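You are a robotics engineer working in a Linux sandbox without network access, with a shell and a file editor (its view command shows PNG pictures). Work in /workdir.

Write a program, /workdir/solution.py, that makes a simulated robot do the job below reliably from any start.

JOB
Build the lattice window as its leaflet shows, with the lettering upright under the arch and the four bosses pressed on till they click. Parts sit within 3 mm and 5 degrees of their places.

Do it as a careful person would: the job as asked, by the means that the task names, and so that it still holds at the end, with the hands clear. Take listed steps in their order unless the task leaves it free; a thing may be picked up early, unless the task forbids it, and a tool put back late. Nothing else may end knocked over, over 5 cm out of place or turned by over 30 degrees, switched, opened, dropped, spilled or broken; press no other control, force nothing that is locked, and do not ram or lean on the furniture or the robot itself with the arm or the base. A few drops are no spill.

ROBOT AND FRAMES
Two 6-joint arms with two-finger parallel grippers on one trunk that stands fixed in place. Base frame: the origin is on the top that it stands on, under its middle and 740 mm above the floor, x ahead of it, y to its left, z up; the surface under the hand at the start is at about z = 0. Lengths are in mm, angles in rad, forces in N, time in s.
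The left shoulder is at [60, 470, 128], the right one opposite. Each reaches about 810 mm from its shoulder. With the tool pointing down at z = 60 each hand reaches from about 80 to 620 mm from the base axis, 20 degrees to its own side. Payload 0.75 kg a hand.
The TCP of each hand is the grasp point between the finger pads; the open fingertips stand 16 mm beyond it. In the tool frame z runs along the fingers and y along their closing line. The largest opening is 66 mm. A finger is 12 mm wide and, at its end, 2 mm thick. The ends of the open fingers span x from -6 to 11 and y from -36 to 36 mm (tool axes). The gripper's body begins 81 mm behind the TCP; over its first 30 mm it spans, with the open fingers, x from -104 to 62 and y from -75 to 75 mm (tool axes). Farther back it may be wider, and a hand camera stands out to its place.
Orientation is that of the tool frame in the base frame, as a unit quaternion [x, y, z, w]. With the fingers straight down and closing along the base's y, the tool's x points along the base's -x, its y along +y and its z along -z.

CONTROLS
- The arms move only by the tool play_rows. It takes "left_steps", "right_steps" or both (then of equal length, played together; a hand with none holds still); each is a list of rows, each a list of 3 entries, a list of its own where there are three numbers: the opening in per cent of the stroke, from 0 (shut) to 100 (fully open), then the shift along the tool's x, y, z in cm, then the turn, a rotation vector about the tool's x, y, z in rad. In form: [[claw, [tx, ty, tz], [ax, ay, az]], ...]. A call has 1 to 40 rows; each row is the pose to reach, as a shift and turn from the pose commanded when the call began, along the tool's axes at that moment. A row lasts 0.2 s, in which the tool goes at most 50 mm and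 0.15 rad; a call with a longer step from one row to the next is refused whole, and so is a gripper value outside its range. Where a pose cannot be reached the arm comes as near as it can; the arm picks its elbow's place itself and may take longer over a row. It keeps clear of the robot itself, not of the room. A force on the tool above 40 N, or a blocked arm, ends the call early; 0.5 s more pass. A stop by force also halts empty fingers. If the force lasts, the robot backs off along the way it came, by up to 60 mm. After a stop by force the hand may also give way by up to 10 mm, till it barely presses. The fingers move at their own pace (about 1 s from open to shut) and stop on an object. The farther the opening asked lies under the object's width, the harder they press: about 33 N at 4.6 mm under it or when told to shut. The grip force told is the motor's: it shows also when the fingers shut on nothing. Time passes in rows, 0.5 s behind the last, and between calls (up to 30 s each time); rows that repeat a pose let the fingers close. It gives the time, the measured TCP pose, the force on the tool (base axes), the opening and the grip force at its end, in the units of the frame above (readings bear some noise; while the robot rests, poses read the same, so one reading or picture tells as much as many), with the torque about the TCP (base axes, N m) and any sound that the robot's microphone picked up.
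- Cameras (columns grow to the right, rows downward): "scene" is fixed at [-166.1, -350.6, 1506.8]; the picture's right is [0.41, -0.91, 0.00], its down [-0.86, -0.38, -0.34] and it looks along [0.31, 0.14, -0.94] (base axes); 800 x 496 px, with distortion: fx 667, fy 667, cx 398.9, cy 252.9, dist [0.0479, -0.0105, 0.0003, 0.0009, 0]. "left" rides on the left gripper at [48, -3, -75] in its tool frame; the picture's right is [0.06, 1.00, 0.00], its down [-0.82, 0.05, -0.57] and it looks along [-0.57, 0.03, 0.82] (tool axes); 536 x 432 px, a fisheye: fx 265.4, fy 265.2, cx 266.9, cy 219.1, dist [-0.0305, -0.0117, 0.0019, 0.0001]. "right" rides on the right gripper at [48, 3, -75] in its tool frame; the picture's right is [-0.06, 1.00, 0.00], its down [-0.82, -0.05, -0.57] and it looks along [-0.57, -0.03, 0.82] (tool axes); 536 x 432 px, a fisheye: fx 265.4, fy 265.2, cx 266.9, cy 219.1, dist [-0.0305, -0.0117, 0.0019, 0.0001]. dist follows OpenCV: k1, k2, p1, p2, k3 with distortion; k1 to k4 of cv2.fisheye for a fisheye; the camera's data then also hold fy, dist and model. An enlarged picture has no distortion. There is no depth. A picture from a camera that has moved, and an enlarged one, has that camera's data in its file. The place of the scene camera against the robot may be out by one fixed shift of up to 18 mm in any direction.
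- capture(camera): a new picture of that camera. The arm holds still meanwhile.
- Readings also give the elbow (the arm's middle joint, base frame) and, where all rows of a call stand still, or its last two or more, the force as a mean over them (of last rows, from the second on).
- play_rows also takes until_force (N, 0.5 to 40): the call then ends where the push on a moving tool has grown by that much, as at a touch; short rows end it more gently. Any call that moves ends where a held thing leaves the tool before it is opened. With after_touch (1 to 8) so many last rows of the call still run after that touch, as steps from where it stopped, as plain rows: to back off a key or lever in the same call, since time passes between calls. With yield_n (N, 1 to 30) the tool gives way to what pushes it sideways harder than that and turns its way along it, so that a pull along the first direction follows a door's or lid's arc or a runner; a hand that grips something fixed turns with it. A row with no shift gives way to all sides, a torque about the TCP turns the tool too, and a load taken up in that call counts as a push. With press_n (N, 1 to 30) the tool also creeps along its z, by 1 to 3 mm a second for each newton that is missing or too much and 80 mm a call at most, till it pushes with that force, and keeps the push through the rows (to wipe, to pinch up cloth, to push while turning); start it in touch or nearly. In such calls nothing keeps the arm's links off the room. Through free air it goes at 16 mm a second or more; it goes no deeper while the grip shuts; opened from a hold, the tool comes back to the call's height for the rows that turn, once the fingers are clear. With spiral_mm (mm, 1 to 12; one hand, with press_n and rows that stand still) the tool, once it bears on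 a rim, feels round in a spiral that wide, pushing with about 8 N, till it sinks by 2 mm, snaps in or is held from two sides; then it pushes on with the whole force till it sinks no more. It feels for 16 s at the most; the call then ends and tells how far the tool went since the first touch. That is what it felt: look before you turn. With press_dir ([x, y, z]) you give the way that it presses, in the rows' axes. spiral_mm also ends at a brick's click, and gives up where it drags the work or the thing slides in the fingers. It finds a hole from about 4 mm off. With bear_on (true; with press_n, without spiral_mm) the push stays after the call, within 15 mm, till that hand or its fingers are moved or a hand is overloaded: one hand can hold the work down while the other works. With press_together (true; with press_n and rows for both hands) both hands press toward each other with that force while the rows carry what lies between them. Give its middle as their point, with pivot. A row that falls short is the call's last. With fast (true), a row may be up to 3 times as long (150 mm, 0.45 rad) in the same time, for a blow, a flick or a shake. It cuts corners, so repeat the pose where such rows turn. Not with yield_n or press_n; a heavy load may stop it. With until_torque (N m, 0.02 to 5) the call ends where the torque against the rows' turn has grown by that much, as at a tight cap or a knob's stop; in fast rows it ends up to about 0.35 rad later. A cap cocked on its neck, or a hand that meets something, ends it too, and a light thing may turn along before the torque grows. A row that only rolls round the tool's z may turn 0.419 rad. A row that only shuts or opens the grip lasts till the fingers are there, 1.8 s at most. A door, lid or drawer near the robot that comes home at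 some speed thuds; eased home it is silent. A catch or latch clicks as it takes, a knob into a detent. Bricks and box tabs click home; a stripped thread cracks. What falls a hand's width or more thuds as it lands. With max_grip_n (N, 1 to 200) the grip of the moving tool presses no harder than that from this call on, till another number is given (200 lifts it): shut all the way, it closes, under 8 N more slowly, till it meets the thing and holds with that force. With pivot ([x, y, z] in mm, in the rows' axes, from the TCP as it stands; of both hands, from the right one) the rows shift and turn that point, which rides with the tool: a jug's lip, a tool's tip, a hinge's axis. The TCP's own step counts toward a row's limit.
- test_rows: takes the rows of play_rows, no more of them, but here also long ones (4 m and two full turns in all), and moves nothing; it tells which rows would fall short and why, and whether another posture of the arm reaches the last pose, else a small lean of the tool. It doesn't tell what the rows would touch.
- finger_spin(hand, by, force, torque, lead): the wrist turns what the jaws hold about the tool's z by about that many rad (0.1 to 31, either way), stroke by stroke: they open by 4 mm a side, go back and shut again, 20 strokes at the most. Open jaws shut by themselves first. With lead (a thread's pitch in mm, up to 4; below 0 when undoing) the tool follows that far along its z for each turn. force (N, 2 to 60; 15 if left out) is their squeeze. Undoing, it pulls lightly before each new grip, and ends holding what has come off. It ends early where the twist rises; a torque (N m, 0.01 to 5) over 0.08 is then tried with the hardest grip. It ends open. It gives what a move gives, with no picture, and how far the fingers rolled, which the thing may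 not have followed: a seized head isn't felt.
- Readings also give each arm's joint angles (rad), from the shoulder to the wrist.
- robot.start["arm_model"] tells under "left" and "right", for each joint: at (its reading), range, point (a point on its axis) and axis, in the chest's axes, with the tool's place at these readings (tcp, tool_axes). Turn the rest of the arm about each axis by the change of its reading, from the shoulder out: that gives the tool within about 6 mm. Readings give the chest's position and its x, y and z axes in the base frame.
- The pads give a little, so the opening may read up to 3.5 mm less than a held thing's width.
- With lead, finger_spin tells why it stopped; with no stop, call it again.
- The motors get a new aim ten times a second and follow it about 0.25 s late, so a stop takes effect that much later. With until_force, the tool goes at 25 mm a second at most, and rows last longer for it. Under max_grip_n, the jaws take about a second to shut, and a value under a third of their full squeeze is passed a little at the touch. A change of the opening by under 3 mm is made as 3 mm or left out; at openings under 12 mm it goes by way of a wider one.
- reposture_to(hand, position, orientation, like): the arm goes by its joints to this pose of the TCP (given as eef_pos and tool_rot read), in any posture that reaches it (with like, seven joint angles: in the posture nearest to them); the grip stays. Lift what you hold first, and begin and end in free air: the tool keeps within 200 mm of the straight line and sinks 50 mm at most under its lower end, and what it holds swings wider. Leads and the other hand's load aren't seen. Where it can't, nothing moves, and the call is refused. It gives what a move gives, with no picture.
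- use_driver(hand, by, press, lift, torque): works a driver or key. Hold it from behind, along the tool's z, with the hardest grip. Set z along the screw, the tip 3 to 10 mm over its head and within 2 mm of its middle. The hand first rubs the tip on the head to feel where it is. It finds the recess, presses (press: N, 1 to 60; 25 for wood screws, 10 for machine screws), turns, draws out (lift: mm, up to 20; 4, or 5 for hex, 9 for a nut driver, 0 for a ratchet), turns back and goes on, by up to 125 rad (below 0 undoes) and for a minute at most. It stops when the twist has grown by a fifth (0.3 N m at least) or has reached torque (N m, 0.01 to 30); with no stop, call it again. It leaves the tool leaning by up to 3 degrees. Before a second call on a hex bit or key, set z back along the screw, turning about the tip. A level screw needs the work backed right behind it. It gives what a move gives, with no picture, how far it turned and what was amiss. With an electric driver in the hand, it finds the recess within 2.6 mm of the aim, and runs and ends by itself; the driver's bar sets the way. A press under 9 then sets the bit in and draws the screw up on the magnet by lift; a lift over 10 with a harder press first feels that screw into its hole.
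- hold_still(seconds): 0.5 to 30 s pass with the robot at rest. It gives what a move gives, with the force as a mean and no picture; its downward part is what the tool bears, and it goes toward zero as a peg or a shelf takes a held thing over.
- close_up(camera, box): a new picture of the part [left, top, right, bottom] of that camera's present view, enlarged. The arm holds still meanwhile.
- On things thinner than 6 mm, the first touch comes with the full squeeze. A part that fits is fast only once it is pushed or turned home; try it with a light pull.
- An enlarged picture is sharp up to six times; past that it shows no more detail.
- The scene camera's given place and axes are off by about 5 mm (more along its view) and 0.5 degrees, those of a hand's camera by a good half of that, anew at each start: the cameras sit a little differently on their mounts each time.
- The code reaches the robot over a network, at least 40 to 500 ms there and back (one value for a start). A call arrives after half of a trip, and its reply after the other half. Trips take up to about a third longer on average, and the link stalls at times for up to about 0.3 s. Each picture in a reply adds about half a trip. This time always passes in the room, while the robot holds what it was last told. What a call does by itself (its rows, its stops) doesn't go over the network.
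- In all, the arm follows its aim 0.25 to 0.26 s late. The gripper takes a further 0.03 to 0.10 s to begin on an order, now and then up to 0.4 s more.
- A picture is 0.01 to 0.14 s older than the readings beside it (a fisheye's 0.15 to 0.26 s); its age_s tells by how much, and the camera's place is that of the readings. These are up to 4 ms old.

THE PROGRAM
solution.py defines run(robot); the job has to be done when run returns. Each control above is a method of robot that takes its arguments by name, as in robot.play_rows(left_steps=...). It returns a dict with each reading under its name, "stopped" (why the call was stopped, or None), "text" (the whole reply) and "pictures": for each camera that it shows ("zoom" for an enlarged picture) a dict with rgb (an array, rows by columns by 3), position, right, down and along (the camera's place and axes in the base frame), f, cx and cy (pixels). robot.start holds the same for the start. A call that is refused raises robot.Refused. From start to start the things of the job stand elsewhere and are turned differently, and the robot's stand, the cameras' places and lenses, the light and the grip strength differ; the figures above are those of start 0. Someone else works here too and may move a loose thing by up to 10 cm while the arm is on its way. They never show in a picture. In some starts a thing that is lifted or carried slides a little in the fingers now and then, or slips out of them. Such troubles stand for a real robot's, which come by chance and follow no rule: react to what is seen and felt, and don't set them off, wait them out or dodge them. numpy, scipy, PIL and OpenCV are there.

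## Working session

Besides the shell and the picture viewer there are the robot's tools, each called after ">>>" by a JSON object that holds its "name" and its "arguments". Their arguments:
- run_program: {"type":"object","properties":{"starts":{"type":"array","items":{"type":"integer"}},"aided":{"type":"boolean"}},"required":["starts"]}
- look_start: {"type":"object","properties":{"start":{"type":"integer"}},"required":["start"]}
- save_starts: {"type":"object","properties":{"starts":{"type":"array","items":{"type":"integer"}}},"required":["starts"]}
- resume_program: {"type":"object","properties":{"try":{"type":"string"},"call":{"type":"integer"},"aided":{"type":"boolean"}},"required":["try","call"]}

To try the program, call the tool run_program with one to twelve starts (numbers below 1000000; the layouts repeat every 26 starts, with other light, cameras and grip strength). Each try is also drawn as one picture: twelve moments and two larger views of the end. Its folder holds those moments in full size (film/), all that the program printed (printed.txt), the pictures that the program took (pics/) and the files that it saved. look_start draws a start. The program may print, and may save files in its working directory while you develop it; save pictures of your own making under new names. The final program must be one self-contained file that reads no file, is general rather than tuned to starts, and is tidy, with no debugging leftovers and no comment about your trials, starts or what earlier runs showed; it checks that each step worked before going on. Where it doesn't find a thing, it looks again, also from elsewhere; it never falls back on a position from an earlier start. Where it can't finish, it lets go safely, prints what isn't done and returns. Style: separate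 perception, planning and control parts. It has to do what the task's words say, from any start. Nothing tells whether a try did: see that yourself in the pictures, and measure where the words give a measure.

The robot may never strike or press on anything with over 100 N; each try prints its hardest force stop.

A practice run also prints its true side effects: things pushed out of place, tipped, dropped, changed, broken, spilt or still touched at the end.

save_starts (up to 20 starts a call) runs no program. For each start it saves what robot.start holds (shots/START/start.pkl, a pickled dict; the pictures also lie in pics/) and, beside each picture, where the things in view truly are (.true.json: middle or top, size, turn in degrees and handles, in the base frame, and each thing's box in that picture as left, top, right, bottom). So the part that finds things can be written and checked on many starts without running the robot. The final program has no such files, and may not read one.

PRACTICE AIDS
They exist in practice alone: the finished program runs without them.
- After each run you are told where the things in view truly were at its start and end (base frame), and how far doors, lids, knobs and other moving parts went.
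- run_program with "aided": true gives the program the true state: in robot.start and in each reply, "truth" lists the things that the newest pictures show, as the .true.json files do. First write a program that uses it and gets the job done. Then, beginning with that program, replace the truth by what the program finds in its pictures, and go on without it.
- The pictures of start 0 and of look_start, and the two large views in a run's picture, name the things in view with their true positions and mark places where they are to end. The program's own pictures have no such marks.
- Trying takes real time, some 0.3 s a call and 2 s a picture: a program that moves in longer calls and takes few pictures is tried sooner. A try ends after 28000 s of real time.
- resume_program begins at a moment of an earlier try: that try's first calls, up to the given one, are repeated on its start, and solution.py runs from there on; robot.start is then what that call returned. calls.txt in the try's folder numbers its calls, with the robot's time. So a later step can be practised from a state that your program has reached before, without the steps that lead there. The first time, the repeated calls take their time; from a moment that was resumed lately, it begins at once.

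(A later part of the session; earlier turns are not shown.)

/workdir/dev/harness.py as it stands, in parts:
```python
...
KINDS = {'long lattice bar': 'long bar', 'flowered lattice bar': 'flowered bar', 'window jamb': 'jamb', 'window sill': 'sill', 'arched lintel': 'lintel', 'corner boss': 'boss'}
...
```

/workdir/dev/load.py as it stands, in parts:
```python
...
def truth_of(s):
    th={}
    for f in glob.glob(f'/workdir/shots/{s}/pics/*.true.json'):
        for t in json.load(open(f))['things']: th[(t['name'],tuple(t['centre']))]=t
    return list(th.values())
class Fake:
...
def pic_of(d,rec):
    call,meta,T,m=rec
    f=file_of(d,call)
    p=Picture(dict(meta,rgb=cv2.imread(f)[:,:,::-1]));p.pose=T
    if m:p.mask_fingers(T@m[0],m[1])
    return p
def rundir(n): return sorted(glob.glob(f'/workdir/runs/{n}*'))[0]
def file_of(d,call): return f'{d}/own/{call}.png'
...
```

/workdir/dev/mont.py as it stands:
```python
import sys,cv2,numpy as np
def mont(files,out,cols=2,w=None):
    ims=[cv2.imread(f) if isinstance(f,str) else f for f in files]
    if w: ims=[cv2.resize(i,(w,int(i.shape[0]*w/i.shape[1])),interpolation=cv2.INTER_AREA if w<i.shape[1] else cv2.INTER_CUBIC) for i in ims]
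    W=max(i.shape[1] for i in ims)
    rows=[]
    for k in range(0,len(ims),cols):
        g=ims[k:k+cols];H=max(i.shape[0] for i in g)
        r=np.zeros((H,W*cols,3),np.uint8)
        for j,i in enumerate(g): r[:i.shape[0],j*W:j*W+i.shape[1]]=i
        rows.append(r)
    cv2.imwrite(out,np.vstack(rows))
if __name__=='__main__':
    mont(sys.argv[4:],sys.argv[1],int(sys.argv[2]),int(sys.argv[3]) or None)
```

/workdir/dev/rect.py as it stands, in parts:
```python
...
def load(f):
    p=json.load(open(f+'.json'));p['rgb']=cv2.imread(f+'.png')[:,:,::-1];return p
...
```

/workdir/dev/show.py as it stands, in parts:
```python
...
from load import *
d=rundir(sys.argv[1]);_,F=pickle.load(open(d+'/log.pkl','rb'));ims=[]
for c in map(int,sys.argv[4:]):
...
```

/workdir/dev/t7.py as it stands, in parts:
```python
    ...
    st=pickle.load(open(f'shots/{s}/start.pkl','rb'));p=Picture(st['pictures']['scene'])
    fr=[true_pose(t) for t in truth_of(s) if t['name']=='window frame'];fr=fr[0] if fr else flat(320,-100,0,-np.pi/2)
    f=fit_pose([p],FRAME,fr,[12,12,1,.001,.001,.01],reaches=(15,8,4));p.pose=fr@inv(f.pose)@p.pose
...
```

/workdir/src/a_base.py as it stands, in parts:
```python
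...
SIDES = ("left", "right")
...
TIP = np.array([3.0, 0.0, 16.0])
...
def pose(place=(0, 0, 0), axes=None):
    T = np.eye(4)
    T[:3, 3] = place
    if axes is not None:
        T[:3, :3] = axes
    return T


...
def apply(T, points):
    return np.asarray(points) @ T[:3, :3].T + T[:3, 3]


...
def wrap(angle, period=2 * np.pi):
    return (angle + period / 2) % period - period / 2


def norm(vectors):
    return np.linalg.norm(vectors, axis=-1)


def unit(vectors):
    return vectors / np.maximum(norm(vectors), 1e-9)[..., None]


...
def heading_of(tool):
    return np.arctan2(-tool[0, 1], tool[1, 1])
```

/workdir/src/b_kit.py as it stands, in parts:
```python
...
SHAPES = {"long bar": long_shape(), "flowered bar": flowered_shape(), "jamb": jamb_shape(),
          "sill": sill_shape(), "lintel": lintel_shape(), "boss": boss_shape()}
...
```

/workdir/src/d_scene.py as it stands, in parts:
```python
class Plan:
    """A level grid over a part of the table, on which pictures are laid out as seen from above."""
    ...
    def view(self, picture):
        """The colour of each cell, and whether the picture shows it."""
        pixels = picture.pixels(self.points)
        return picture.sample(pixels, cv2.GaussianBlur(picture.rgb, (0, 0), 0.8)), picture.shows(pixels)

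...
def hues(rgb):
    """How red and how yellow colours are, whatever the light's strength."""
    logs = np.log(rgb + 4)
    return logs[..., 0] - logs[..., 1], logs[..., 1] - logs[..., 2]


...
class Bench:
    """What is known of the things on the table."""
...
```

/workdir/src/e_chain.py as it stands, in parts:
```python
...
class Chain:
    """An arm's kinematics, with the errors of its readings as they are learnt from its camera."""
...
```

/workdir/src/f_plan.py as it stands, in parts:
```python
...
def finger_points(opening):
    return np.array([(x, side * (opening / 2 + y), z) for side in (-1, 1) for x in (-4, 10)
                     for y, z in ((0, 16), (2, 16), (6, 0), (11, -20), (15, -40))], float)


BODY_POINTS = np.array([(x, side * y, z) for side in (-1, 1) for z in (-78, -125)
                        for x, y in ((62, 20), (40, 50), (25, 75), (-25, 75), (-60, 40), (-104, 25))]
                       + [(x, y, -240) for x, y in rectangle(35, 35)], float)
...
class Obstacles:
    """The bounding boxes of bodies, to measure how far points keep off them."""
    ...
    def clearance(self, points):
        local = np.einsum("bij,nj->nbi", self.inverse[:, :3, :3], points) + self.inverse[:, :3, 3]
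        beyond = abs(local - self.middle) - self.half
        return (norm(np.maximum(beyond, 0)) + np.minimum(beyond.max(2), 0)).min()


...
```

```bash
cd /workdir && for s in 0 2 11 24; do echo == $s; head -12 runs/011_start$s/notes.txt | cut -c1-160; done; cd dev; cat > u1.py <<'E'
from load import *
for s in (0,2,11,24):
    d=rundir('011_start%d'%s) if s!=2 else '/workdir/runs/011_start2'
    o=pickle.load(open(d+'/survey.pkl','rb'))
    if s==0:
        for t in o['truth']: print({k:v for k,v in t.items() if k in('name','centre','size','yaw')})
    tf=[t for t in o['truth'] if t['name']=='window frame'][0]
    print(s,'frame',o['frame'][:2,3],tf['centre'],{k:v[:3] for k,v in o['errors'].items()})
    import collections,re
    print(collections.Counter(re.sub(r'[\d.]+','#',t[2])[-110:] for t in o['tests']))
E
python3 u1.py
```

```text
== 0
3 find_frame [np.float64(0.84)] [ 322. -106.1 -0.3]
5   frame 0.73 1152.25 [-13.4 -2.4 -0.7 10.1 7.1 34.2]
7   frame 0.72 878.20 [-0.4 0.2 0.1 9.5 2.9 -2.5]
9   frame 0.74 980.45 [ 0.5 -0.1 0.2 2.2 -1.3 -0.6]
11   frame 0.70 1053.50 [ 0.7 0.8 0. 5.1 -2.6 1.1]
13   frame 0.76 897.90 [ 0.7 0.3 -0.1 0.9 1.2 -1.7]
15   frame 0.76 908.60 [-0.3 -0. 0.7 2.1 -0.9 -1.9]
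17   frame 0.72 1017.20 [-0.3 -0.1 0.2 -3.8 1.6 -0.2]
19   frame 0.76 1057.75 [-0.3 0. 0.1 0. 0.7 0.5]
21   frame 0.75 943.95 [-0. -0. -0.1 0.9 -0.1 0.5]
23   frame 0.75 858.85 [-0. -0.1 0.1 0.8 -1.7 -0.1]
99   frame 0.81 842.15 [ 2.2 -16. 7.9 -38. -40.2 -54.7]
== 2
3 find_frame [np.float64(0.76)] [266.4 51.5 2.9]
5   frame 0.75 1071.85 [-6.5 14.3 2.5 45.2 5.4 31.6]
7   frame 0.73 990.45 [-3.7 -0. 0.1 5.4 5.4 0.8]
9   frame 0.70 923.30 [-0.6 -1.4 0. -0.8 2.8 2.3]
11   frame 0.72 1030.60 [-0.3 0.4 -0. 2. 1.4 1.8]
13   frame 0.75 928.95 [ 0.1 0.1 0.3 2.7 1.1 -0.5]
15   frame 0.75 831.20 [-0.1 -0. -0.1 1.2 1.3 -1.5]
17   frame 0.70 996.70 [ 0.2 0.4 0.3 2.5 -1.1 0.5]
19   frame 0.74 1026.35 [ 0.3 0.3 -0.3 -0.5 -1.4 0.8]
21   frame 0.80 919.20 [-0.1 0.1 -0.2 1. 1.1 2.3]
23   frame 0.75 729.15 [-0.1 0.2 0. 0.4 -0.3 -1.6]
95   frame 0.70 1048.85 [ 1.6 -17. 1.6 -91. -29.8 -50.5]
== 11
3 find_frame [np.float64(0.88)] [324.7 104.7 9.6]
5   frame 0.78 934.00 [ 11.5 4.8 -9.3 32.2 -36.1 19.2]
7   frame 0.74 947.45 [-3.5 -0.4 0.8 -1.1 3.2 -0.5]
9   frame 0.72 869.15 [ 0.7 -0.3 -0.2 -0.3 1.5 -2.3]
11   frame 0.61 612.15 [ 0.2 -0.1 1.3 15.4 1.2 2.6]
13   frame 0.72 929.15 [-0.4 -1.2 -0.1 2.8 -0.4 3.5]
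15   frame 0.76 844.00 [ 0.1 0.1 0.5 -1.5 -2.5 -1.5]
17   frame 0.81 924.35 [ 0.6 0.3 0.2 -0. 1.7 -2.4]
19   frame 0.71 919.90 [-0. -0.6 0.2 -7. -2.2 1.1]
21   frame 0.75 715.95 [-0.2 0.5 -0.1 -0.8 -0.7 2.4]
23   frame 0.72 668.35 [-0.1 0.1 0.2 4.6 1.9 0.5]
97   frame 0.69 1104.95 [ 17.3 -9.1 5.7 -2.2 -33.4 -30.6]
== 24
3 find_frame [] None
5   frame 0.77 1066.75 [-0.1 4.6 0.5 13.7 -7.8 17.8]
7   frame 0.73 995.15 [-2.8 0.5 0.1 3. 4.5 0.3]
9   frame 0.74 932.15 [ 0.1 -0.4 -0.2 3. -1.9 0.6]
11   frame 0.73 1044.10 [-0.6 0.3 -0.1 3. 0.8 0.7]
13   frame 0.77 918.35 [ 0.3 0.3 -0.2 2.2 1.9 -0. ]
15   frame 0.76 827.35 [ 0.4 -0.4 -0.4 1.4 -0.3 -1.7]
17   frame 0.74 996.00 [ 0.4 -0. 0.2 -0.1 0.1 0.3]
19   frame 0.77 1018.50 [ 0.1 0.1 0.1 -1. 0.7 1.6]
21   frame 0.78 914.05 [-0.1 -0.1 0.2 -0.3 2.8 2. ]
23   frame 0.75 725.15 [ 0.1 0.1 0. 2.3 -0.4 0.3]
95   frame 0.70 1063.85 [ 3.6 -15.1 -2.8 -66.4 -24.6 4. ]
{'name': 'long lattice bar', 'centre': [141.0, 124.0, 8.0], 'size': [202.0, 12.0, 16.0], 'yaw': 99.0}
{'name': 'long lattice bar', 'centre': [235.0, 265.0, 8.0], 'size': [202.0, 12.0, 16.0], 'yaw': -63.0}
{'name': 'long lattice bar', 'centre': [315.0, 143.0, 8.0], 'size': [202.0, 12.0, 16.0], 'yaw': 90.0}
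{'name': 'flowered lattice bar', 'centre': [265.0, -320.0, 8.0], 'size': [164.0, 12.0, 16.0], 'yaw': 12.0}
{'name': 'flowered lattice bar', 'centre': [123.0, -134.0, 8.0], 'size': [164.0, 12.0, 16.0], 'yaw': 155.0}
{'name': 'flowered lattice bar', 'centre': [480.0, -147.0, 8.0], 'size': [164.0, 12.0, 16.0], 'yaw': -107.0}
{'name': 'flowered lattice bar', 'centre': [270.0, -408.0, 8.0], 'size': [164.0, 12.0, 16.0], 'yaw': -2.0}
{'name': 'window jamb', 'centre': [294.0, -473.0, 8.0], 'size': [194.0, 26.0, 16.0], 'yaw': -6.0}
{'name': 'window jamb', 'centre': [198.0, -631.0, 8.0], 'size': [194.0, 26.0, 16.0], 'yaw': -63.0}
{'name': 'window sill', 'centre': [383.0, 245.0, 8.0], 'size': [264.0, 26.0, 16.0], 'yaw': 92.0}
{'name': 'arched lintel', 'centre': [448.0, 253.0, 8.0], 'size': [296.0, 50.0, 16.0], 'yaw': -88.0}
{'name': 'corner boss', 'centre': [552.0, -470.0, 8.0], 'size': [23.0, 23.0, 16.0], 'yaw': 141.0}
{'name': 'corner boss', 'centre': [349.0, -619.0, 8.0], 'size': [23.0, 23.0, 16.0], 'yaw': -49.0}
{'name': 'corner boss', 'centre': [390.0, -332.0, 8.0], 'size': [23.0, 23.0, 16.0], 'yaw': -71.0}
{'name': 'corner boss', 'centre': [456.0, -566.0, 8.0], 'size': [23.0, 23.0, 16.0], 'yaw': -36.0}
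{'name': 'window frame', 'centre': [320.0, -100.0, 24.0], 'size': [234.0, 196.0, 47.0], 'yaw': -90.0}
0 frame [ 322.   -106.07] [320.0, -100.0, 24.0] {'left': array([  0.66, -10.66,  -0.01]), 'right': array([ 13.64, -10.01,  -0.74])}
Counter({'every row is in reach': 80, ' at its end (# is at the shoulder); short by # mm and # rad; another posture of the arm reaches the last pose)': 11, 'r posture reaches the last pose from here; it does with the tool turned by [-#, #, #] rad about the base axes)': 5, "he arm would meet the robot's body; short by # mm and # rad; no clear posture reaches the last pose from here)": 4, ' posture reaches the last pose from here; it does with the tool turned by [-#, -#, #] rad about the base axes)': 3, 'ar posture reaches the last pose from here; it does with the tool turned by [#, #, #] rad about the base axes)': 2, 'posture reaches the last pose from here; it does with the tool turned by [-#, -#, -#] rad about the base axes)': 1, ' posture reaches the last pose from here; it does with the tool turned by [-#, #, -#] rad about the base axes)': 1})
2 frame [266.45  51.49] [270.0, 50.0, 24.0] {'left': array([-6.85, -3.29,  1.34]), 'right': array([ 1.65, -0.76,  0.66])}
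Counter({'every row is in reach': 80, 'r posture reaches the last pose from here; it does with the tool turned by [-#, #, #] rad about the base axes)': 6, ' at its end (# is at the shoulder); short by # mm and # rad; another posture of the arm reaches the last pose)': 6, 'ar posture reaches the last pose from here; it does with the tool turned by [#, #, #] rad about the base axes)': 5, "he arm would meet the robot's body; short by # mm and # rad; no clear posture reaches the last pose from here)": 4, ' posture reaches the last pose from here; it does with the tool turned by [-#, #, -#] rad about the base axes)': 2, ' at its end (# is at the shoulder); short by # mm and # rad; no clear posture reaches the last pose from here)': 1})
11 frame [324.72 104.73] [320.0, 100.0, 24.0] {'left': array([ 8.1 ,  3.03, -1.81]), 'right': array([2.87, 3.75, 0.69])}
Counter({'every row is in reach': 89, 'r posture reaches the last pose from here; it does with the tool turned by [-#, #, #] rad about the base axes)': 6, 'r posture reaches the last pose from here; it does with the tool turned by [#, #, -#] rad about the base axes)': 4, ' at its end (# is at the shoulder); short by # mm and # rad; another posture of the arm reaches the last pose)': 3, 'ar posture reaches the last pose from here; it does with the tool turned by [#, #, #] rad about the base axes)': 2, 'r posture reaches the last pose from here; it does with the tool turned by [#, -#, #] rad about the base axes)': 1, "he arm would meet the robot's body; short by # mm and # rad; another posture of the arm reaches the last pose)": 1, ' posture reaches the last pose from here; it does with the tool turned by [-#, -#, #] rad about the base axes)': 1})
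24 frame [270.  50.] [270.0, 50.0, 24.0] {'left': array([-1.82, -1.95,  0.71]), 'right': array([ 2.61, -1.4 ,  0.85])}
Counter({'every row is in reach': 83, ' at its end (# is at the shoulder); short by # mm and # rad; another posture of the arm reaches the last pose)': 7, 'ar posture reaches the last pose from here; it does with the tool turned by [#, #, #] rad about the base axes)': 5, 'r posture reaches the last pose from here; it does with the tool turned by [-#, #, #] rad about the base axes)': 2, ' posture reaches the last pose from here; it does with the tool turned by [-#, #, -#] rad about the base axes)': 2, "he arm would meet the robot's body; short by # mm and # rad; no clear posture reaches the last pose from here)": 1, ' posture reaches the last pose from here; it does with the tool turned by [-#, -#, #] rad about the base axes)': 1, "he arm would meet the robot's body; short by # mm and # rad; another posture of the arm reaches the last pose)": 1})
```

View /workdir/start0/pics/000_scene.png

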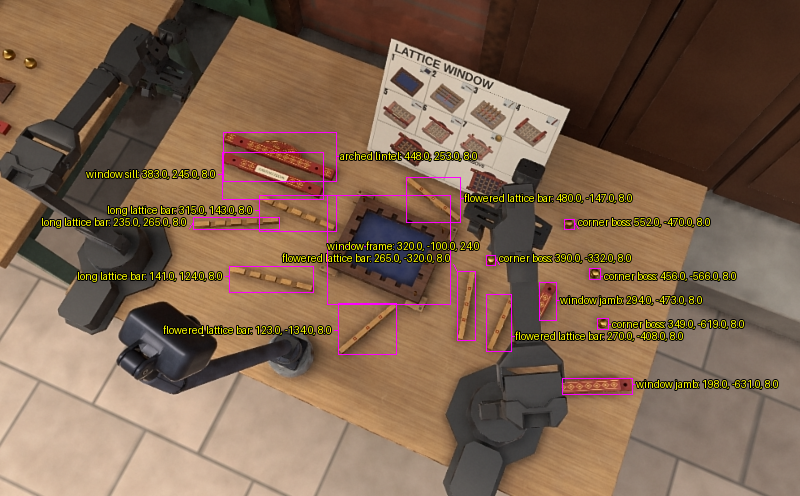

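```bash
cd /workdir/dev; cat > u2.py <<'E'
from load import *
import re
rows=[]
for s in (0,2,11,24):
    d='/workdir/runs/011_start%d'%s
    o=pickle.load(open(d+'/survey.pkl','rb'))
    ch={k:Chain(Fake(s).start,k) for k in SIDES}
    print(s,[c.shoulder for c in ch.values()],Fake(s).start['chest position'])
    B=Bench([c.shoulder for c in ch.values()])
    for side,T,txt in o['tests']:
        bad='posture reaches' in txt or 'another posture' in txt
        last='every row' not in txt
        tip=apply(T,TIP);dd=tip-ch[side].shoulder
        rad=norm(dd[:2]);hd=wrap(heading_of(T)-np.arctan2(dd[1],dd[0]))
        cl=[Obstacles([b]).clearance(apply(T,np.vstack([BODY_POINTS,finger_points(66)]))) for b in B.tall+B.feet]
        rows.append((s,side,tip[0],tip[1],rad,hd,np.arccos(-T[2,2]),cl[0],min(cl[1:3]),cl[3],last,txt))
print([r[-1] for r in rows if r[-2]][:3])
print('pole')
for r in sorted([r for r in rows if r[4]>235],key=lambda r:r[7]):
    if r[7]<60 or r[-2]: print(r[0],r[1][0],np.round(r[2:10],1),r[-2], 'another' in r[-1])
E
python3 u2.py | head -100
```

```text
0 [array([ 60., 470., 128.]), array([  60., -470.,  128.])] [-0.0, 0.2, 127.8]
2 [array([ 60., 470., 128.]), array([  60., -470.,  128.])] [-0.2, -0.1, 128.1]
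11 [array([ 60., 470., 128.]), array([  60., -470.,  128.])] [0.0, 0.1, 128.0]
24 [array([ 60., 470., 128.]), array([  60., -470.,  128.])] [0.0, 0.0, 128.0]
["right hand would fall short: row 7 (row 7: the arm would meet the robot's body; short by 16.0 mm and 0.087 rad; no clear posture reaches the last pose from here; it does with the tool turned by [-0.262, 0.052, 0.0] rad about the base axes)", "right hand would fall short: row 4 (row 4: the arm would meet the robot's body; short by 22.0 mm and 0.052 rad; no clear posture reaches the last pose from here)", "right hand would fall short: row 4 (row 4: the arm would meet the robot's body; short by 37.0 mm and 0.07 rad; no clear posture reaches the last pose from here)"]
pole
0 r [112.4  -0.5 472.5   1.5   0.  -27.4 336.3  48.3] True False
2 l [ 71.   49.5 420.6   2.5   0.3 -25.5 289.5  15.4] True False
24 l [ 97.7  20.3 451.3   1.4   0.3 -24.2 316.4  29.4] True False
2 r [ 77.3  16.7 487.   -0.1   0.  -24.  288.8 -10.3] True False
11 l [ 85.3  60.6 410.2  -1.2   0.  -22.4 277.2  42.9] True False
11 r [ 88.6  -7.4 463.5   1.2   0.3 -21.6 314.3  19.8] False False
2 r [ 60.5 -35.2 434.8  -0.2   0.  -20.6 318.5 -20. ] True False
0 l [ 89.5  77.5 393.6  -1.1   0.  -20.  261.7  52.2] True False
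2 r [ 95.6  27.1 498.4  -0.8   0.3 -19.9 320.8   7.3] True False
2 l [ 87.1  26.9 443.9   1.5   0.3 -19.4 310.5  20.5] True False
11 l [110.   56.4 416.6  -1.    0.  -18.3 286.9  46. ] False False
0 l [ 81.8  71.8 398.8  -0.8   0.  -17.4 275.1  42.1] True False
2 l [ 89.7 -29.1 500.    0.    0.  -16.5 277.6   0. ] True False
2 l [ 72.4 -27.1 497.3  -0.9   0.  -16.3 301.3  -5.5] True False
2 l [ 61.3  19.4 450.6  -0.3   0.3 -16.  298.  -18.7] True False
2 r [ 68.  -70.9 399.2  -0.5   0.  -15.8 282.5  -1.2] True False
24 r [ 60.2 -19.4 450.6  -1.3   0.  -15.5 317.5  -4.2] True False
0 r [ 69.1 -43.8 426.3  -0.4   0.  -15.2 309.5 -15.4] True False
0 l [116.  -25.7 498.8   1.    0.3 -14.6 320.7  34.4] False False
0 r [111.6   2.1 474.9  -0.5   0.3 -14.  323.1  17.5] True False
11 r [124.9 -19.8 454.9  -1.8   0.3 -12.4 324.7  38. ] False False
0 r [ 74.7  20.5 490.7  -0.6   0.  -11.5 292.3  -9.3] True False
2 r [114.8 -69.5 404.2   1.5   0.  -11.4 267.4  58. ] False False
11 r [ 70.  -65.1 405.    1.2   0.  -11.  272.3  28.3] True False
2 r [ 77.5  39.1 509.4   1.3   0.  -11.  296.   10.1] True False
0 r [ 83.1 -13.6 456.9   0.5   0.   -9.4 321.3  -3.1] True False
24 l [ 76.9  46.4 423.9  -0.1   0.   -9.2 309.   -7.4] True False
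0 r [ 85.1  24.6 495.2   0.4   0.   -8.9 281.1  -2. ] True False
11 l [ 89.6  44.1 426.9  -2.8   0.3  -8.8 290.6   3.1] True False
24 l [ 82.9  44.  426.6   0.2   0.3  -8.3 273.6  -4.4] True False
24 r [113.  -43.  430.2  -1.9   0.3  -8.1 303.2  38. ] False False
0 l [ 92.1  89.6 381.7   2.1   0.3  -6.4 262.4  38. ] False False
24 r [103.3  -1.3 470.7   0.3   0.   -5.7 306.4  10.8] False False
2 r [122.1 -77.9 397.    1.5   0.   -4.4 259.1  58. ] False False
0 l [ 65.8  63.9 406.2  -1.7   0.   -3.9 272.6   3.8] True False
11 r [109.6   0.3 472.9   1.2   0.   -2.4 335.3  35. ] False False
0 l [140.   23.  454.1  -2.    0.    0.2 312.8  58. ] False False
0 r [100.8 -60.4 411.7  -0.3   0.3   2.2 258.4  10.7] False False
11 l [ 84.9 -21.7 492.3  -0.9   0.3   2.3 322.5   8.1] True False
2 r [138.4 -36.8 440.2   1.7   0.    2.8 304.7  58. ] False False
0 l [113.7  15.9 457.3  -1.4   0.3   3.1 314.   50.6] False False
2 r [ 60.9 -63.8 406.2  -1.8   0.    3.3 272.3  12.1] False False
24 r [ 84.3 -56.  414.7  -1.8   0.    3.9 279.1  39.4] False False
2 l [ 93.3 -20.7 491.8   1.4   0.    4.4 316.6  34.8] False False
2 l [ 99.8  80.6 391.4  -1.4   0.3   5.4 245.3  55.6] False False
11 r [111.8 -28.7 444.3  -0.2   0.3   6.4 288.8  16.9] False False
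0 l [ 63.2  95.1 374.9  -0.    0.3   6.7 223.8  41. ] False False
2 l [ 99.6 -19.7 491.3   1.    0.    7.9 315.7  26.9] False False
2 l [116.6  19.4 454.1   0.3   0.    9.  326.7  25.3] False False
2 l [143.6  40.3 437.8   1.3   0.3   9.1 293.9  39.7] False False
2 l [118.7   2.7 471.   -0.3   0.    9.7 308.   26.2] False False
2 l [136.6  63.  414.1  -1.    0.   10.3 281.5  58. ] False False
24 r [125.3 -70.1 405.2  -1.4   0.3  10.9 266.6  38.6] False False
11 r [116.2  18.3 491.5   0.1   0.   11.2 289.7  24.2] False False
11 r [ 75.8 -77.5 392.8  -1.8   0.   11.5 257.7  30.4] False False
24 l [102.1  47.7 424.4   2.    0.   12.  289.1  38.5] False False
24 l [ 66.2 131.9 338.2  -2.5   0.3  13.4 205.9  41.3] False False
2 l [116.7  18.5 455.   -2.3   0.3  13.5 333.2  43.8] False False
24 r [ 76.9 -72.9 397.5   1.6   0.3  14.  265.4  23.5] False False
24 r [119.9  24.8 498.4   1.2   0.3  14.3 326.4  49.2] False False
2 l [113.7  44.4 428.9   0.    0.   14.3 309.2  21.2] False False
11 r [117.5  32.5 505.8   1.3   0.   14.5 302.5  47.6] False False
0 l [153.7 -15.4 494.4  -1.7   0.   15.8 323.8  58. ] False False
2 r [  66.1 -109.6  360.5    1.     0.3   15.8  209.6   43.1] False False
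24 l [125.   10.6 463.9  -1.8   0.3  16.  330.1  66.7] False False
2 r [ 107.1 -119.3  353.9   -2.7    0.3   16.4  215.    42. ] False False
0 r [150.1 -65.7 414.2   1.7   0.   16.9 276.4  58. ] False False
0 l [115.1  21.4 451.9  -0.8   0.3  18.5 300.2  34.2] False False
24 r [ 96.  -61.8 409.8  -1.3   0.   18.5 275.1  31.1] False False
2 r [123.9  18.3 492.5   0.8   0.   19.  299.7  38.2] False False
24 r [107.9 -61.  411.8   2.1   0.   20.3 274.3  34.6] False False
0 r [112.1  -6.4 466.5  -1.6   0.   20.5 330.1  49.5] False False
0 l [127.1  30.1 445.    2.6   0.   21.6 278.4  35.9] False False
2 r [ 101.1 -100.   372.3   -0.9    0.    22.1  239.9   30.1] False False
0 l [115.   81.8 392.1  -0.1   0.   22.2 273.5  33.4] False False
24 l [ 90.9 105.  366.3  -0.1   0.   22.8 250.2  51.9] False False
11 l [132.4  10.2 465.5  -0.7   0.   23.3 319.5  42.5] False False
24 r [  68.  -105.7  364.4   -2.5    0.    24.6  209.    52.9] False False
24 r [133.  -33.2 442.9  -2.7   0.   25.3 273.6  40.9] False False
24 r [160.8  35.1 515.    1.8   0.   25.3 306.9  58.5] False False
11 l [126.5  72.4 403.1  -0.1   0.   25.8 282.8  37.7] False False
11 l [114.8 -38.5 511.4   1.5   0.   25.9 301.6  58.5] False False
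11 l [ 83.  120.1 350.6  -1.9   0.   26.  215.1  35.6] False False
2 l [127.2 125.1 351.3  -1.2   0.   26.5 215.   58.1] False False
11 r [166.5   3.8 485.6   2.    0.   26.9 339.2  58.7] False False
24 l [117.1 -27.9 501.1   1.3   0.   26.9 309.1  58. ] False False
24 r [114.5 -88.  385.9   0.1   0.   27.4 267.2  37.8] False False
24 r [136.8 -31.9 444.8   2.8   0.   28.  278.2  47.4] False False
11 l [132.6   5.9 469.8  -2.6   0.   28.1 312.8  47.2] False False
24 r [  75.9 -158.8  311.6    0.7    0.    28.2  193.7   58.9] False False
2 r [ 113.1 -125.7  348.4    0.4    0.    28.8  227.1   59. ] False False
0 l [105.7  88.7 384.    0.6   0.   29.1 264.6  26.6] False False
24 r [  74.  -117.   353.3   -1.6    0.    29.7  221.1   33.3] False False
11 r [167.8  10.1 492.1   2.2   0.   30.2 330.1  59.3] False FalseException ignored on flushing sys.stdout:
BrokenPipeError: [Errno 32] Broken pipe
```

```bash
cd /workdir/dev; sed -i 's/^print(\[r\[-1\].*//; /^print(.pole/,$d' u2.py; cat >> u2.py <<'E'
print('fails far from pole',[(r[0],r[1],np.round(r[2:10],1)) for r in rows if r[4]>235 and r[-2] and r[7]>3])
near=[r for r in rows if r[4]<=235]
for r in sorted(near,key=lambda r:r[8]):
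    if r[-2]: print(r[0],r[1][0],np.round(r[4:7],2),round(r[8]),r[-1][28:130])
print('ok:',[(round(r[4]),round(r[5],1),round(r[6],1),round(r[8])) for r in sorted(near,key=lambda r:r[8]) if not r[-2]][:30])
E
python3 u2.py | sed 's/np.float64//g' | cut -c1-900
```

```text
0 [array([ 60., 470., 128.]), array([  60., -470.,  128.])] [-0.0, 0.2, 127.8]
2 [array([ 60., 470., 128.]), array([  60., -470.,  128.])] [-0.2, -0.1, 128.1]
11 [array([ 60., 470., 128.]), array([  60., -470.,  128.])] [0.0, 0.1, 128.0]
24 [array([ 60., 470., 128.]), array([  60., -470.,  128.])] [0.0, 0.0, 128.0]
fails far from pole []
24 l [135.5   -2.55   0.28] -2 row 5, 6, 7 (row 5: the arm would meet the robot's body; short by 43.0 mm and 0.052 rad; another postu
0 l [147.59  -1.65   0.28] 0 row 5, 6, 7 (row 5: the arm would meet the robot's body; short by 28.0 mm and 0.017 rad; no clear post
11 l [131.09  -2.32   0.28] 0 row 3, 4 (row 3: the arm would meet the robot's body; short by 38.0 mm and 0.192 rad; no clear posture
0 l [171.93   2.68   0.  ] 3 row 9, 10, 11, 12 (row 9: joint 6 at its end (1 is at the shoulder); short by 7.0 mm and 0.89 rad; ano
24 r [172.14  -2.56   0.  ] 6  row 9, 10, 11, 12 (row 9: joint 6 at its end (1 is at the shoulder); short by 8.0 mm and 1.03 rad; an
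0 r [182.51  -2.61   0.  ] 6  row 9, 10, 11, 12 (row 9: joint 6 at its end (1 is at the shoulder); short by 8.0 mm and 1.012 rad; a
24 r [158.9   -1.74   0.  ] 9  row 8, 9, 10 (row 8: the arm would meet the robot's body; short by 17.0 mm and 0.157 rad; no clear po
0 r [145.85   1.94   0.  ] 10  row 6, 7, 8 (row 6: the arm would meet the robot's body; short by 8.0 mm and 0.07 rad; no clear postu
0 r [165.35  -2.61   0.28] 11  row 8, 9, 10, 11, 12 (row 8: joint 6 at its end (1 is at the shoulder); short by 10.0 mm and 1.1 rad;
11 r [164.4    2.06   0.  ] 11  row 6, 7 (row 6: the arm would meet the robot's body; short by 7.0 mm and 0.052 rad; no clear posture
2 r [187.49  -2.78   0.  ] 12  row 9, 10 (row 9: joint 6 at its end (1 is at the shoulder); short by 2.0 mm and 0.524 rad; another p
11 l [163.57  -1.05   0.  ] 12 row 7, 8 (row 7: the arm would meet the robot's body; short by 37.0 mm and 0.105 rad; no clear posture
24 r [139.81   2.1    0.28] 13  row 6, 7, 8 (row 6: the arm would meet the robot's body; short by 52.0 mm and 0.035 rad; no clear pos
0 l [155.41  -1.69   0.28] 14 row 3, 4 (row 3: the arm would meet the robot's body; short by 27.0 mm and 0.017 rad; no clear posture
2 r [141.05  -1.91   0.28] 16  row 8, 9, 10, 11 (row 8: joint 6 at its end (1 is at the shoulder); short by 11.0 mm and 1.431 rad; n
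0 l [152.01  -0.7    0.  ] 17 row 6, 7 (row 6: the arm would meet the robot's body; short by 22.0 mm and 0.07 rad; no clear posture 
11 r [163.08   2.54   0.  ] 18  row 5, 6, 7 (row 5: the arm would meet the robot's body; short by 5.0 mm and 0.017 rad; no clear post
11 l [164.23   1.59   0.  ] 18 row 8, 9, 10, 11 (row 8: joint 6 at its end (1 is at the shoulder); short by 20.0 mm and 1.815 rad; no
2 l [173.08   2.08   0.  ] 18 row 8, 9 (row 8: the arm would meet the robot's body; short by 13.0 mm and 0.14 rad; no clear posture 
0 l [173.08   2.46   0.  ] 19 row 9, 10, 11, 12 (row 9: joint 6 at its end (1 is at the shoulder); short by 9.0 mm and 1.082 rad; an
2 r [160.39   2.32   0.  ] 19  row 5, 6, 7 (row 5: the arm would meet the robot's body; short by 10.0 mm and 0.0 rad; no clear postu
0 r [172.85   1.76   0.  ] 21  row 6, 7 (row 6: the arm would meet the robot's body; short by 4.0 mm and 0.0 rad; no clear posture r
2 r [163.97   2.04   0.  ] 22  row 6, 7 (row 6: the arm would meet the robot's body; short by 44.0 mm and 0.017 rad; no clear postur
24 l [168.14   1.01   0.  ] 24 row 4 (row 4: the arm would meet the robot's body; short by 19.0 mm and 0.122 rad; no clear posture re
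2 r [168.87   1.53   0.  ] 27  row 6, 7 (row 6: the arm would meet the robot's body; short by 32.0 mm and 0.052 rad; no clear postur
11 l [165.16   2.76   0.28] 27 row 8, 9, 10, 11, 12, 13, 14 (row 8: joint 6 at its end (1 is at the shoulder); short by 12.0 mm and 1
24 l [168.09  -2.14   0.  ] 28 row 6, 7 (row 6: the arm would meet the robot's body; short by 15.0 mm and 0.105 rad; no clear posture
2 r [164.75   0.75   0.  ] 28  row 3 (row 3: the arm would meet the robot's body; short by 14.0 mm and 0.0 rad; no clear posture rea
11 l [157.92  -2.12   0.28] 28 row 6, 7 (row 6: the arm would meet the robot's body; short by 18.0 mm and 0.122 rad; no clear posture
11 r [169.59   1.79   0.  ] 28  row 7, 8 (row 7: the arm would meet the robot's body; short by 17.0 mm and 0.017 rad; no clear postur
2 l [167.91  -1.27   0.  ] 29 row 4 (row 4: the arm would meet the robot's body; short by 35.0 mm and 0.035 rad; no clear posture re
11 r [170.78  -1.44   0.28] 30  row 9, 10 (row 9: the arm would meet the robot's body; short by 11.0 mm and 0.105 rad; no clear postu
0 l [170.05  -1.9    0.  ] 31 row 4 (row 4: the arm would meet the robot's body; short by 25.0 mm and 0.087 rad; no clear posture re
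24 l [171.14   2.63   0.28] 31 row 8, 9, 10, 11, 12, 13 (row 8: joint 6 at its end (1 is at the shoulder); short by 12.0 mm and 1.204
0 r [164.5   -1.53   0.28] 31  row 4 (row 4: the arm would meet the robot's body; short by 30.0 mm and 0.157 rad; no clear posture r
11 r [162.31   2.13   0.28] 33  row 6, 7 (row 6: the arm would meet the robot's body; short by 13.0 mm and 0.105 rad; no clear postur
2 l [193.9    0.9    0.28] 33 row 9, 10 (row 9: joint 6 at its end (1 is at the shoulder); short by 12.0 mm and 1.937 rad; another p
0 l [175.44   1.97   0.28] 34 row 8, 9, 10, 11, 12 (row 8: joint 6 at its end (1 is at the shoulder); short by 14.0 mm and 1.501 rad
2 r [176.76   2.27   0.  ] 35  row 4 (row 4: the arm would meet the robot's body; short by 16.0 mm and 0.035 rad; no clear posture r
24 r [172.13  -2.72   0.28] 35  row 8, 9, 10, 11, 12, 13, 14 (row 8: joint 6 at its end (1 is at the shoulder); short by 13.0 mm and 
24 r [169.91  -1.26   0.  ] 36  row 7, 8 (row 7: the arm would meet the robot's body; short by 11.0 mm and 0.087 rad; no clear postur
11 l [170.9    1.09   0.  ] 36 row 9 (row 9: the arm would meet the robot's body; short by 21.0 mm and 4.241 rad; another posture of 
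11 r [169.74   1.12   0.  ] 37  row 4 (row 4: the arm would meet the robot's body; short by 18.0 mm and 0.0 rad; no clear posture rea
2 l [186.92   1.32   0.  ] 38 row 9, 10, 11 (row 9: joint 6 at its end (1 is at the shoulder); short by 15.0 mm and 1.885 rad; anoth
24 r [167.55   0.82   0.  ] 39  row 4 (row 4: the arm would meet the robot's body; short by 6.0 mm and 0.035 rad; no clear posture re
24 l [171.21   1.63   0.28] 41 row 4 (row 4: the arm would meet the robot's body; short by 5.0 mm and 0.035 rad; no clear posture rea
0 r [190.12  -1.68   0.28] 41  row 8, 9, 10, 11 (row 8: joint 6 at its end (1 is at the shoulder); short by 17.0 mm and 1.606 rad; a
2 l [180.83   1.81   0.  ] 42 row 8, 9, 10, 11, 12 (row 8: joint 6 at its end (1 is at the shoulder); short by 17.0 mm and 1.763 rad
2 r [169.13  -2.36   0.28] 48  row 8, 9, 10, 11, 12, 13 (row 8: joint 6 at its end (1 is at the shoulder); short by 14.0 mm and 1.50
0 r [195.44  -1.09   0.  ] 56  row 9, 10 (row 9: joint 6 at its end (1 is at the shoulder); short by 13.0 mm and 2.147 rad; another 
0 r [212.69  -1.42   0.28] 60  row 8, 9, 10, 11 (row 8: joint 6 at its end (1 is at the shoulder); short by 21.0 mm and 1.78 rad; an
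11 l [183.21   0.81   0.  ] 61 row 9, 10 (row 9: joint 6 at its end (1 is at the shoulder); short by 15.0 mm and 2.374 rad; another p
24 l [219.05   1.35   0.28] 62 row 9, 10, 11 (row 9: joint 6 at its end (1 is at the shoulder); short by 15.0 mm and 1.676 rad; anoth
0 r [229.79  -2.44   0.  ] 65  row 8, 9, 10, 11 (row 8: joint 6 at its end (1 is at the shoulder); short by 10.0 mm and 1.187 rad; a
0 r [223.04  -1.36   0.  ] 68  row 8, 9, 10 (row 8: joint 6 at its end (1 is at the shoulder); short by 19.0 mm and 1.937 rad; anoth
2 l [225.49   1.4    0.  ] 70 row 9, 10, 11 (row 9: joint 6 at its end (1 is at the shoulder); short by 16.0 mm and 1.815 rad; anoth
0 l [225.79   1.93   0.  ] 71 row 9, 10, 11, 12 (row 9: joint 6 at its end (1 is at the shoulder); short by 16.0 mm and 1.501 rad; a
24 r [196.17  -2.4    0.28] 71  row 10 (row 10: joint 6 at its end (1 is at the shoulder); short by 2.0 mm and 0.663 rad; another pos
24 l [207.02   2.22   0.28] 79 row 10 (row 10: joint 6 at its end (1 is at the shoulder); short by 3.0 mm and 0.785 rad; another post
24 l [228.08   1.05   0.  ] 81 row 10 (row 10: joint 6 at its end (1 is at the shoulder); short by 8.0 mm and 2.077 rad; another post
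11 r [226.08  -1.9    0.  ] 83  row 9, 10 (row 9: joint 6 at its end (1 is at the shoulder); short by 8.0 mm and 1.379 rad; another p
ok: [(177, (2.6), (0.0), 4), (154, (-2.5), (0.3), 8), (155, (0.3), (0.0), 20), (182, (2.7), (0.0), 21), (178, (-1.2), (0.0), 23), (204, (2.7), (0.0), 23), (186, (2.6), (0.0), 24), (168, (1.7), (0.0), 25), (160, (-0.4), (0.0), 27), (203, (-0.9), (0.3), 30), (178, (-2.3), (0.0), 31), (181, (-1.7), (0.3), 34), (163, (-2.2), (0.3), 34), (170, (-0.8), (0.0), 34), (172, (-1.8), (0.3), 35), (180, (1.5), (0.0), 35), (178, (-2.2), (0.0), 36), (202, (-2.5), (0.0), 36), (199, (2.4), (0.0), 37), (171, (-0.7), (0.0), 37), (166, (0.5), (0.0), 38), (184, (-1.4), (0.3), 38), (173, (1.2), (0.0), 39), (172, (-2.1), (0.3), 40), (193, (1.3), (0.0), 41), (170, (2.2), (0.3), 41), (161, (-0.1), (0.0), 42), (171, (0.9), (0.0), 42), (221, (2.6), (0.0), 44), (197, (-2.2), (0.0), 44)]
```

```bash
cd /workdir/dev
cat > u3.py <<'E'
from load import *
s=int(sys.argv[1]);d='/workdir/runs/011_start%d'%s
o=pickle.load(open(d+'/survey.pkl','rb'))
mont([cv2.imread(file_of(d,r[0])) for r in o['pics']],'/workdir/dev/a.jpg',4,1600)
R=[]
for s in range(26):
    for t in truth_of(s):
        if t['name'] in KINDS:
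            c=np.array(t['centre'][:2]);R.append((min(norm(c-(60,470)),norm(c-(60,-470))),c[0],c[1],s,KINDS[t['name']]))
print(sorted(R)[:8]);a=np.array([r[:3] for r in R]);print(a.min(0),a.max(0))
for k in SHAPES:
    a=np.array([r[:3] for r in R if r[4]==k]);print(k,a.min(0),a.max(0))
E
python3 u3.py 0 | sed 's/np.float64//g'
```

```text
[((164.54178800535746), (167.0), (-345.0), 8, 'flowered bar'), ((165.6804152578089), (201.0), (383.0), 22, 'long bar'), ((172.18594600024707), (68.0), (298.0), 14, 'long bar'), ((173.83325343558406), (167.0), (-333.0), 24, 'jamb'), ((179.62739212046696), (231.0), (525.0), 5, 'long bar'), ((179.6941846582688), (183.0), (-339.0), 4, 'flowered bar'), ((180.0999722376436), (216.0), (-380.0), 12, 'flowered bar'), ((180.29420401111068), (219.0), (385.0), 15, 'long bar')]
[ 164.54   45.   -650.  ] [621.42 649.   525.  ]
long bar [165.68  45.    13.  ] [522.72 468.   525.  ]
flowered bar [ 164.54   74.   -509.  ] [621.42 577.    96.  ]
jamb [ 173.83  103.   -650.  ] [ 492.45  552.   -155.  ]
sill [198.31  79.   104.  ] [567.73 494.   441.  ]
lintel [256.74 311.   202.  ] [489.7 539.  524. ]
boss [ 221.01   92.   -619.  ] [621.42 649.   167.  ]
```

View /workdir/dev/a.jpg

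```text
read_image /workdir/dev/a.jpg failed: ret.returncode=1, ret.stderr=b'convert: the picture is 6400x5156 pixels; each side may be at most 4096\n'
```

```bash
cd /workdir/dev; cat mont.py; sed -i 's/4,1600)/4,400)/' u3.py; python3 u3.py 0 >/dev/null
```

```text
import sys,cv2,numpy as np
def mont(files,out,cols=2,w=None):
    ims=[cv2.imread(f) if isinstance(f,str) else f for f in files]
    if w: ims=[cv2.resize(i,(w,int(i.shape[0]*w/i.shape[1])),interpolation=cv2.INTER_AREA if w<i.shape[1] else cv2.INTER_CUBIC) for i in ims]
    W=max(i.shape[1] for i in ims)
    rows=[]
    for k in range(0,len(ims),cols):
        g=ims[k:k+cols];H=max(i.shape[0] for i in g)
        r=np.zeros((H,W*cols,3),np.uint8)
        for j,i in enumerate(g): r[:i.shape[0],j*W:j*W+i.shape[1]]=i
        rows.append(r)
    cv2.imwrite(out,np.vstack(rows))
if __name__=='__main__':
    mont(sys.argv[4:],sys.argv[1],int(sys.argv[2]),int(sys.argv[3]) or None)
```

View /workdir/dev/a.jpg

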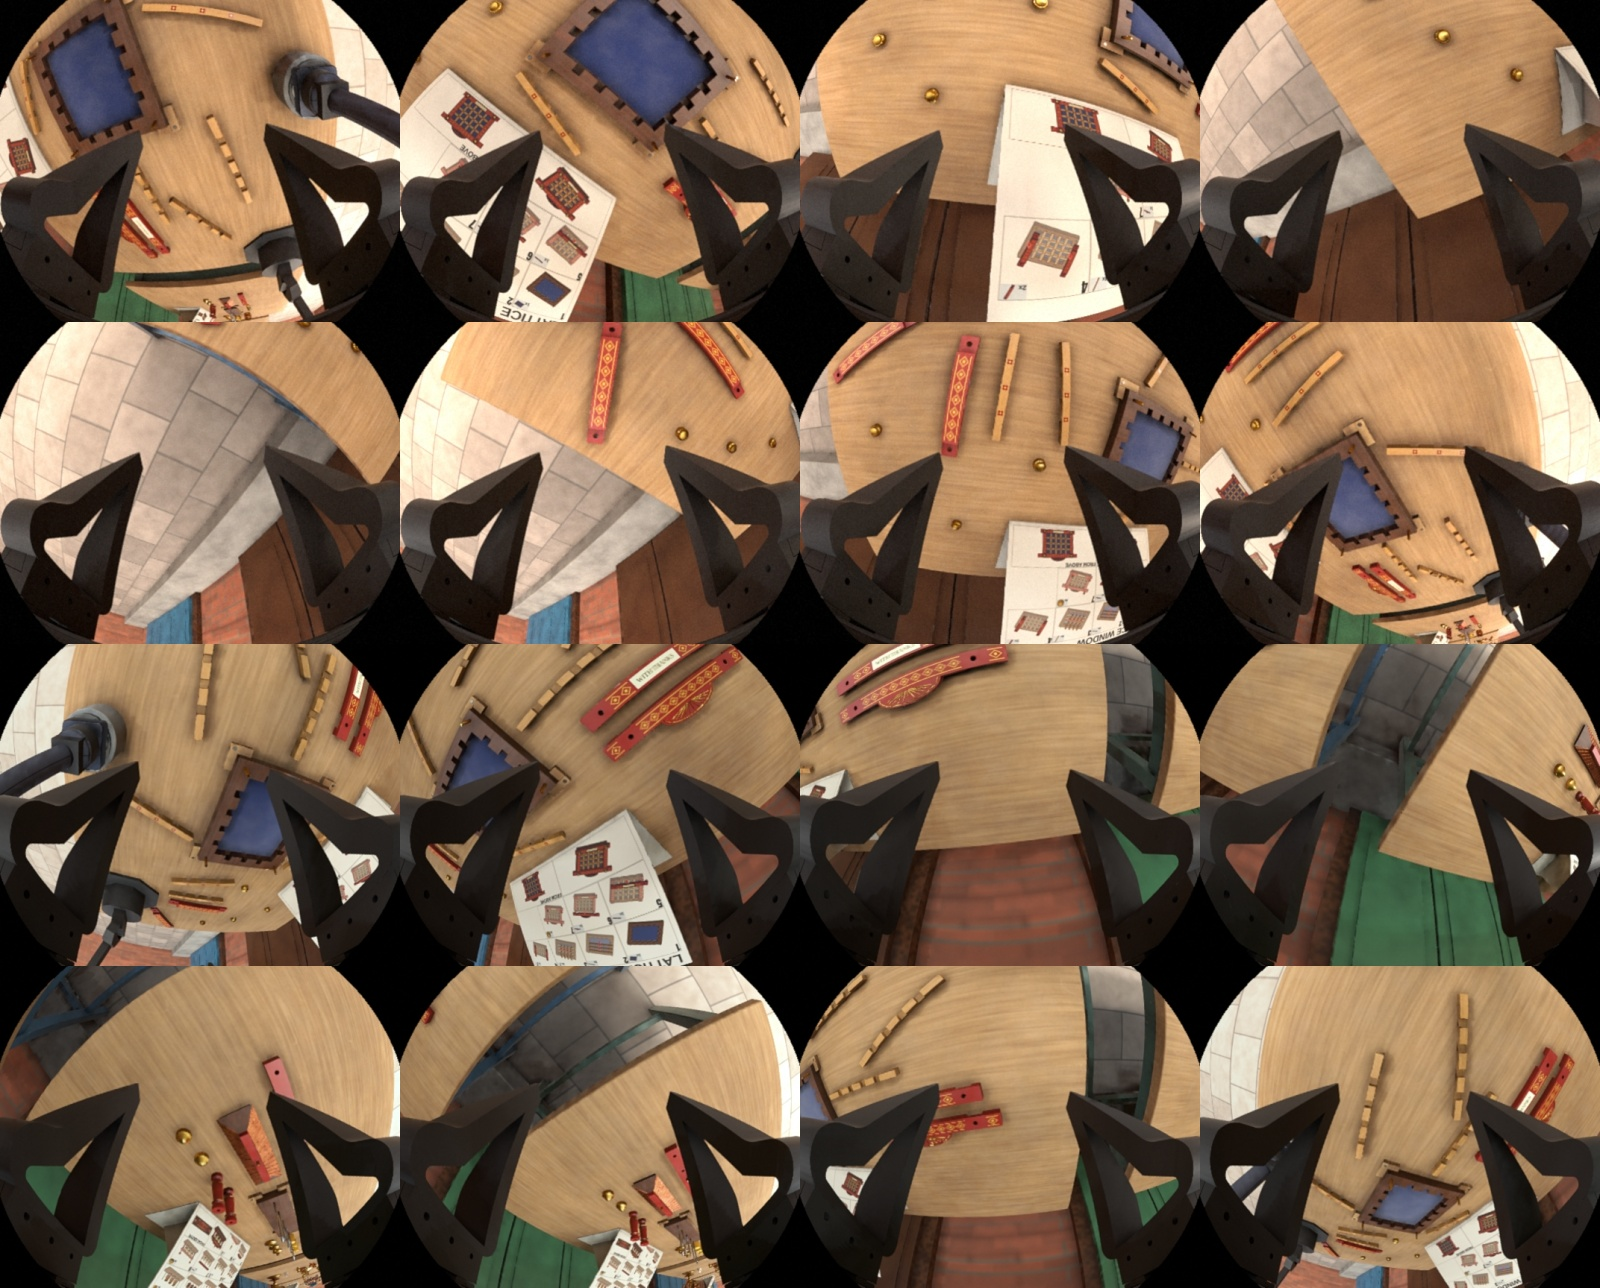

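```bash
cd /workdir/dev; cat > u4.py <<'E'
from load import *
def load_survey(s,cal=False):
    d='/workdir/runs/011_start%d'%s
    o=pickle.load(open(d+'/survey.pkl','rb'));_,F=pickle.load(open(d+'/log.pkl','rb'))
    pics=[pic_of(d,r) for r in o['pics']]
    if cal: pics+=[pic_of(d,f['pics'][0]) for f in F if f['pics'][0][3]][3:10]
    return o,pics
if __name__=='__main__':
  ims=[]
  for s in (0,24):
    o,pics=load_survey(s)
    plan=Plan((-100,-850),(800,850),14)
    tot=0;acc=0;t0=time.time()
    for p in pics:
        rgb,shown=plan.view(p);ray=plan.points-p.pose[:3,3];steep=-unit(ray)[...,2]
        w=shown*(steep>.55)*steep**6
        r,y=hues(rgb);L=np.log(rgb.sum(-1)+10)
        wood=(w>0)&(abs(r-.27)<.15)&(abs(y-.34)<.15)
        if wood.sum()<2000:continue
        f=np.dstack([r,y,L]);m=np.median(f[wood],0);print(m,wood.sum())
        acc=acc+w[...,None]*(f-m);tot=tot+w
    f=acc/np.maximum(tot,1e-9)[...,None];print(time.time()-t0)
    for k,g in enumerate((300,700,200)): ims.append(np.repeat(np.clip(100+g*f[::-1,::-1,k:k+1],0,255).astype(np.uint8),3,2))
  mont([ims[i] for i in (0,3,1,4,2,5)],'a.jpg',2,850)
E
python3 u4.py | tail -16
```

```text
[0.26 0.33 6.03] 38713
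[0.26 0.32 6.  ] 31998
[0.25 0.32 6.2 ] 31237
[0.26 0.33 6.09] 18346
[0.26 0.33 6.12] 16036
[0.26 0.32 6.1 ] 42530
[0.25 0.32 6.03] 43929
[0.28 0.37 6.  ] 36723
[0.29 0.38 5.97] 28541
[0.3  0.39 5.89] 33612
[0.3  0.39 5.92] 23067
[0.29 0.4  5.93] 9210
[0.28 0.38 6.06] 23433
[0.29 0.39 5.92] 43026
[0.28 0.37 6.06] 41388
1.2295005321502686
```

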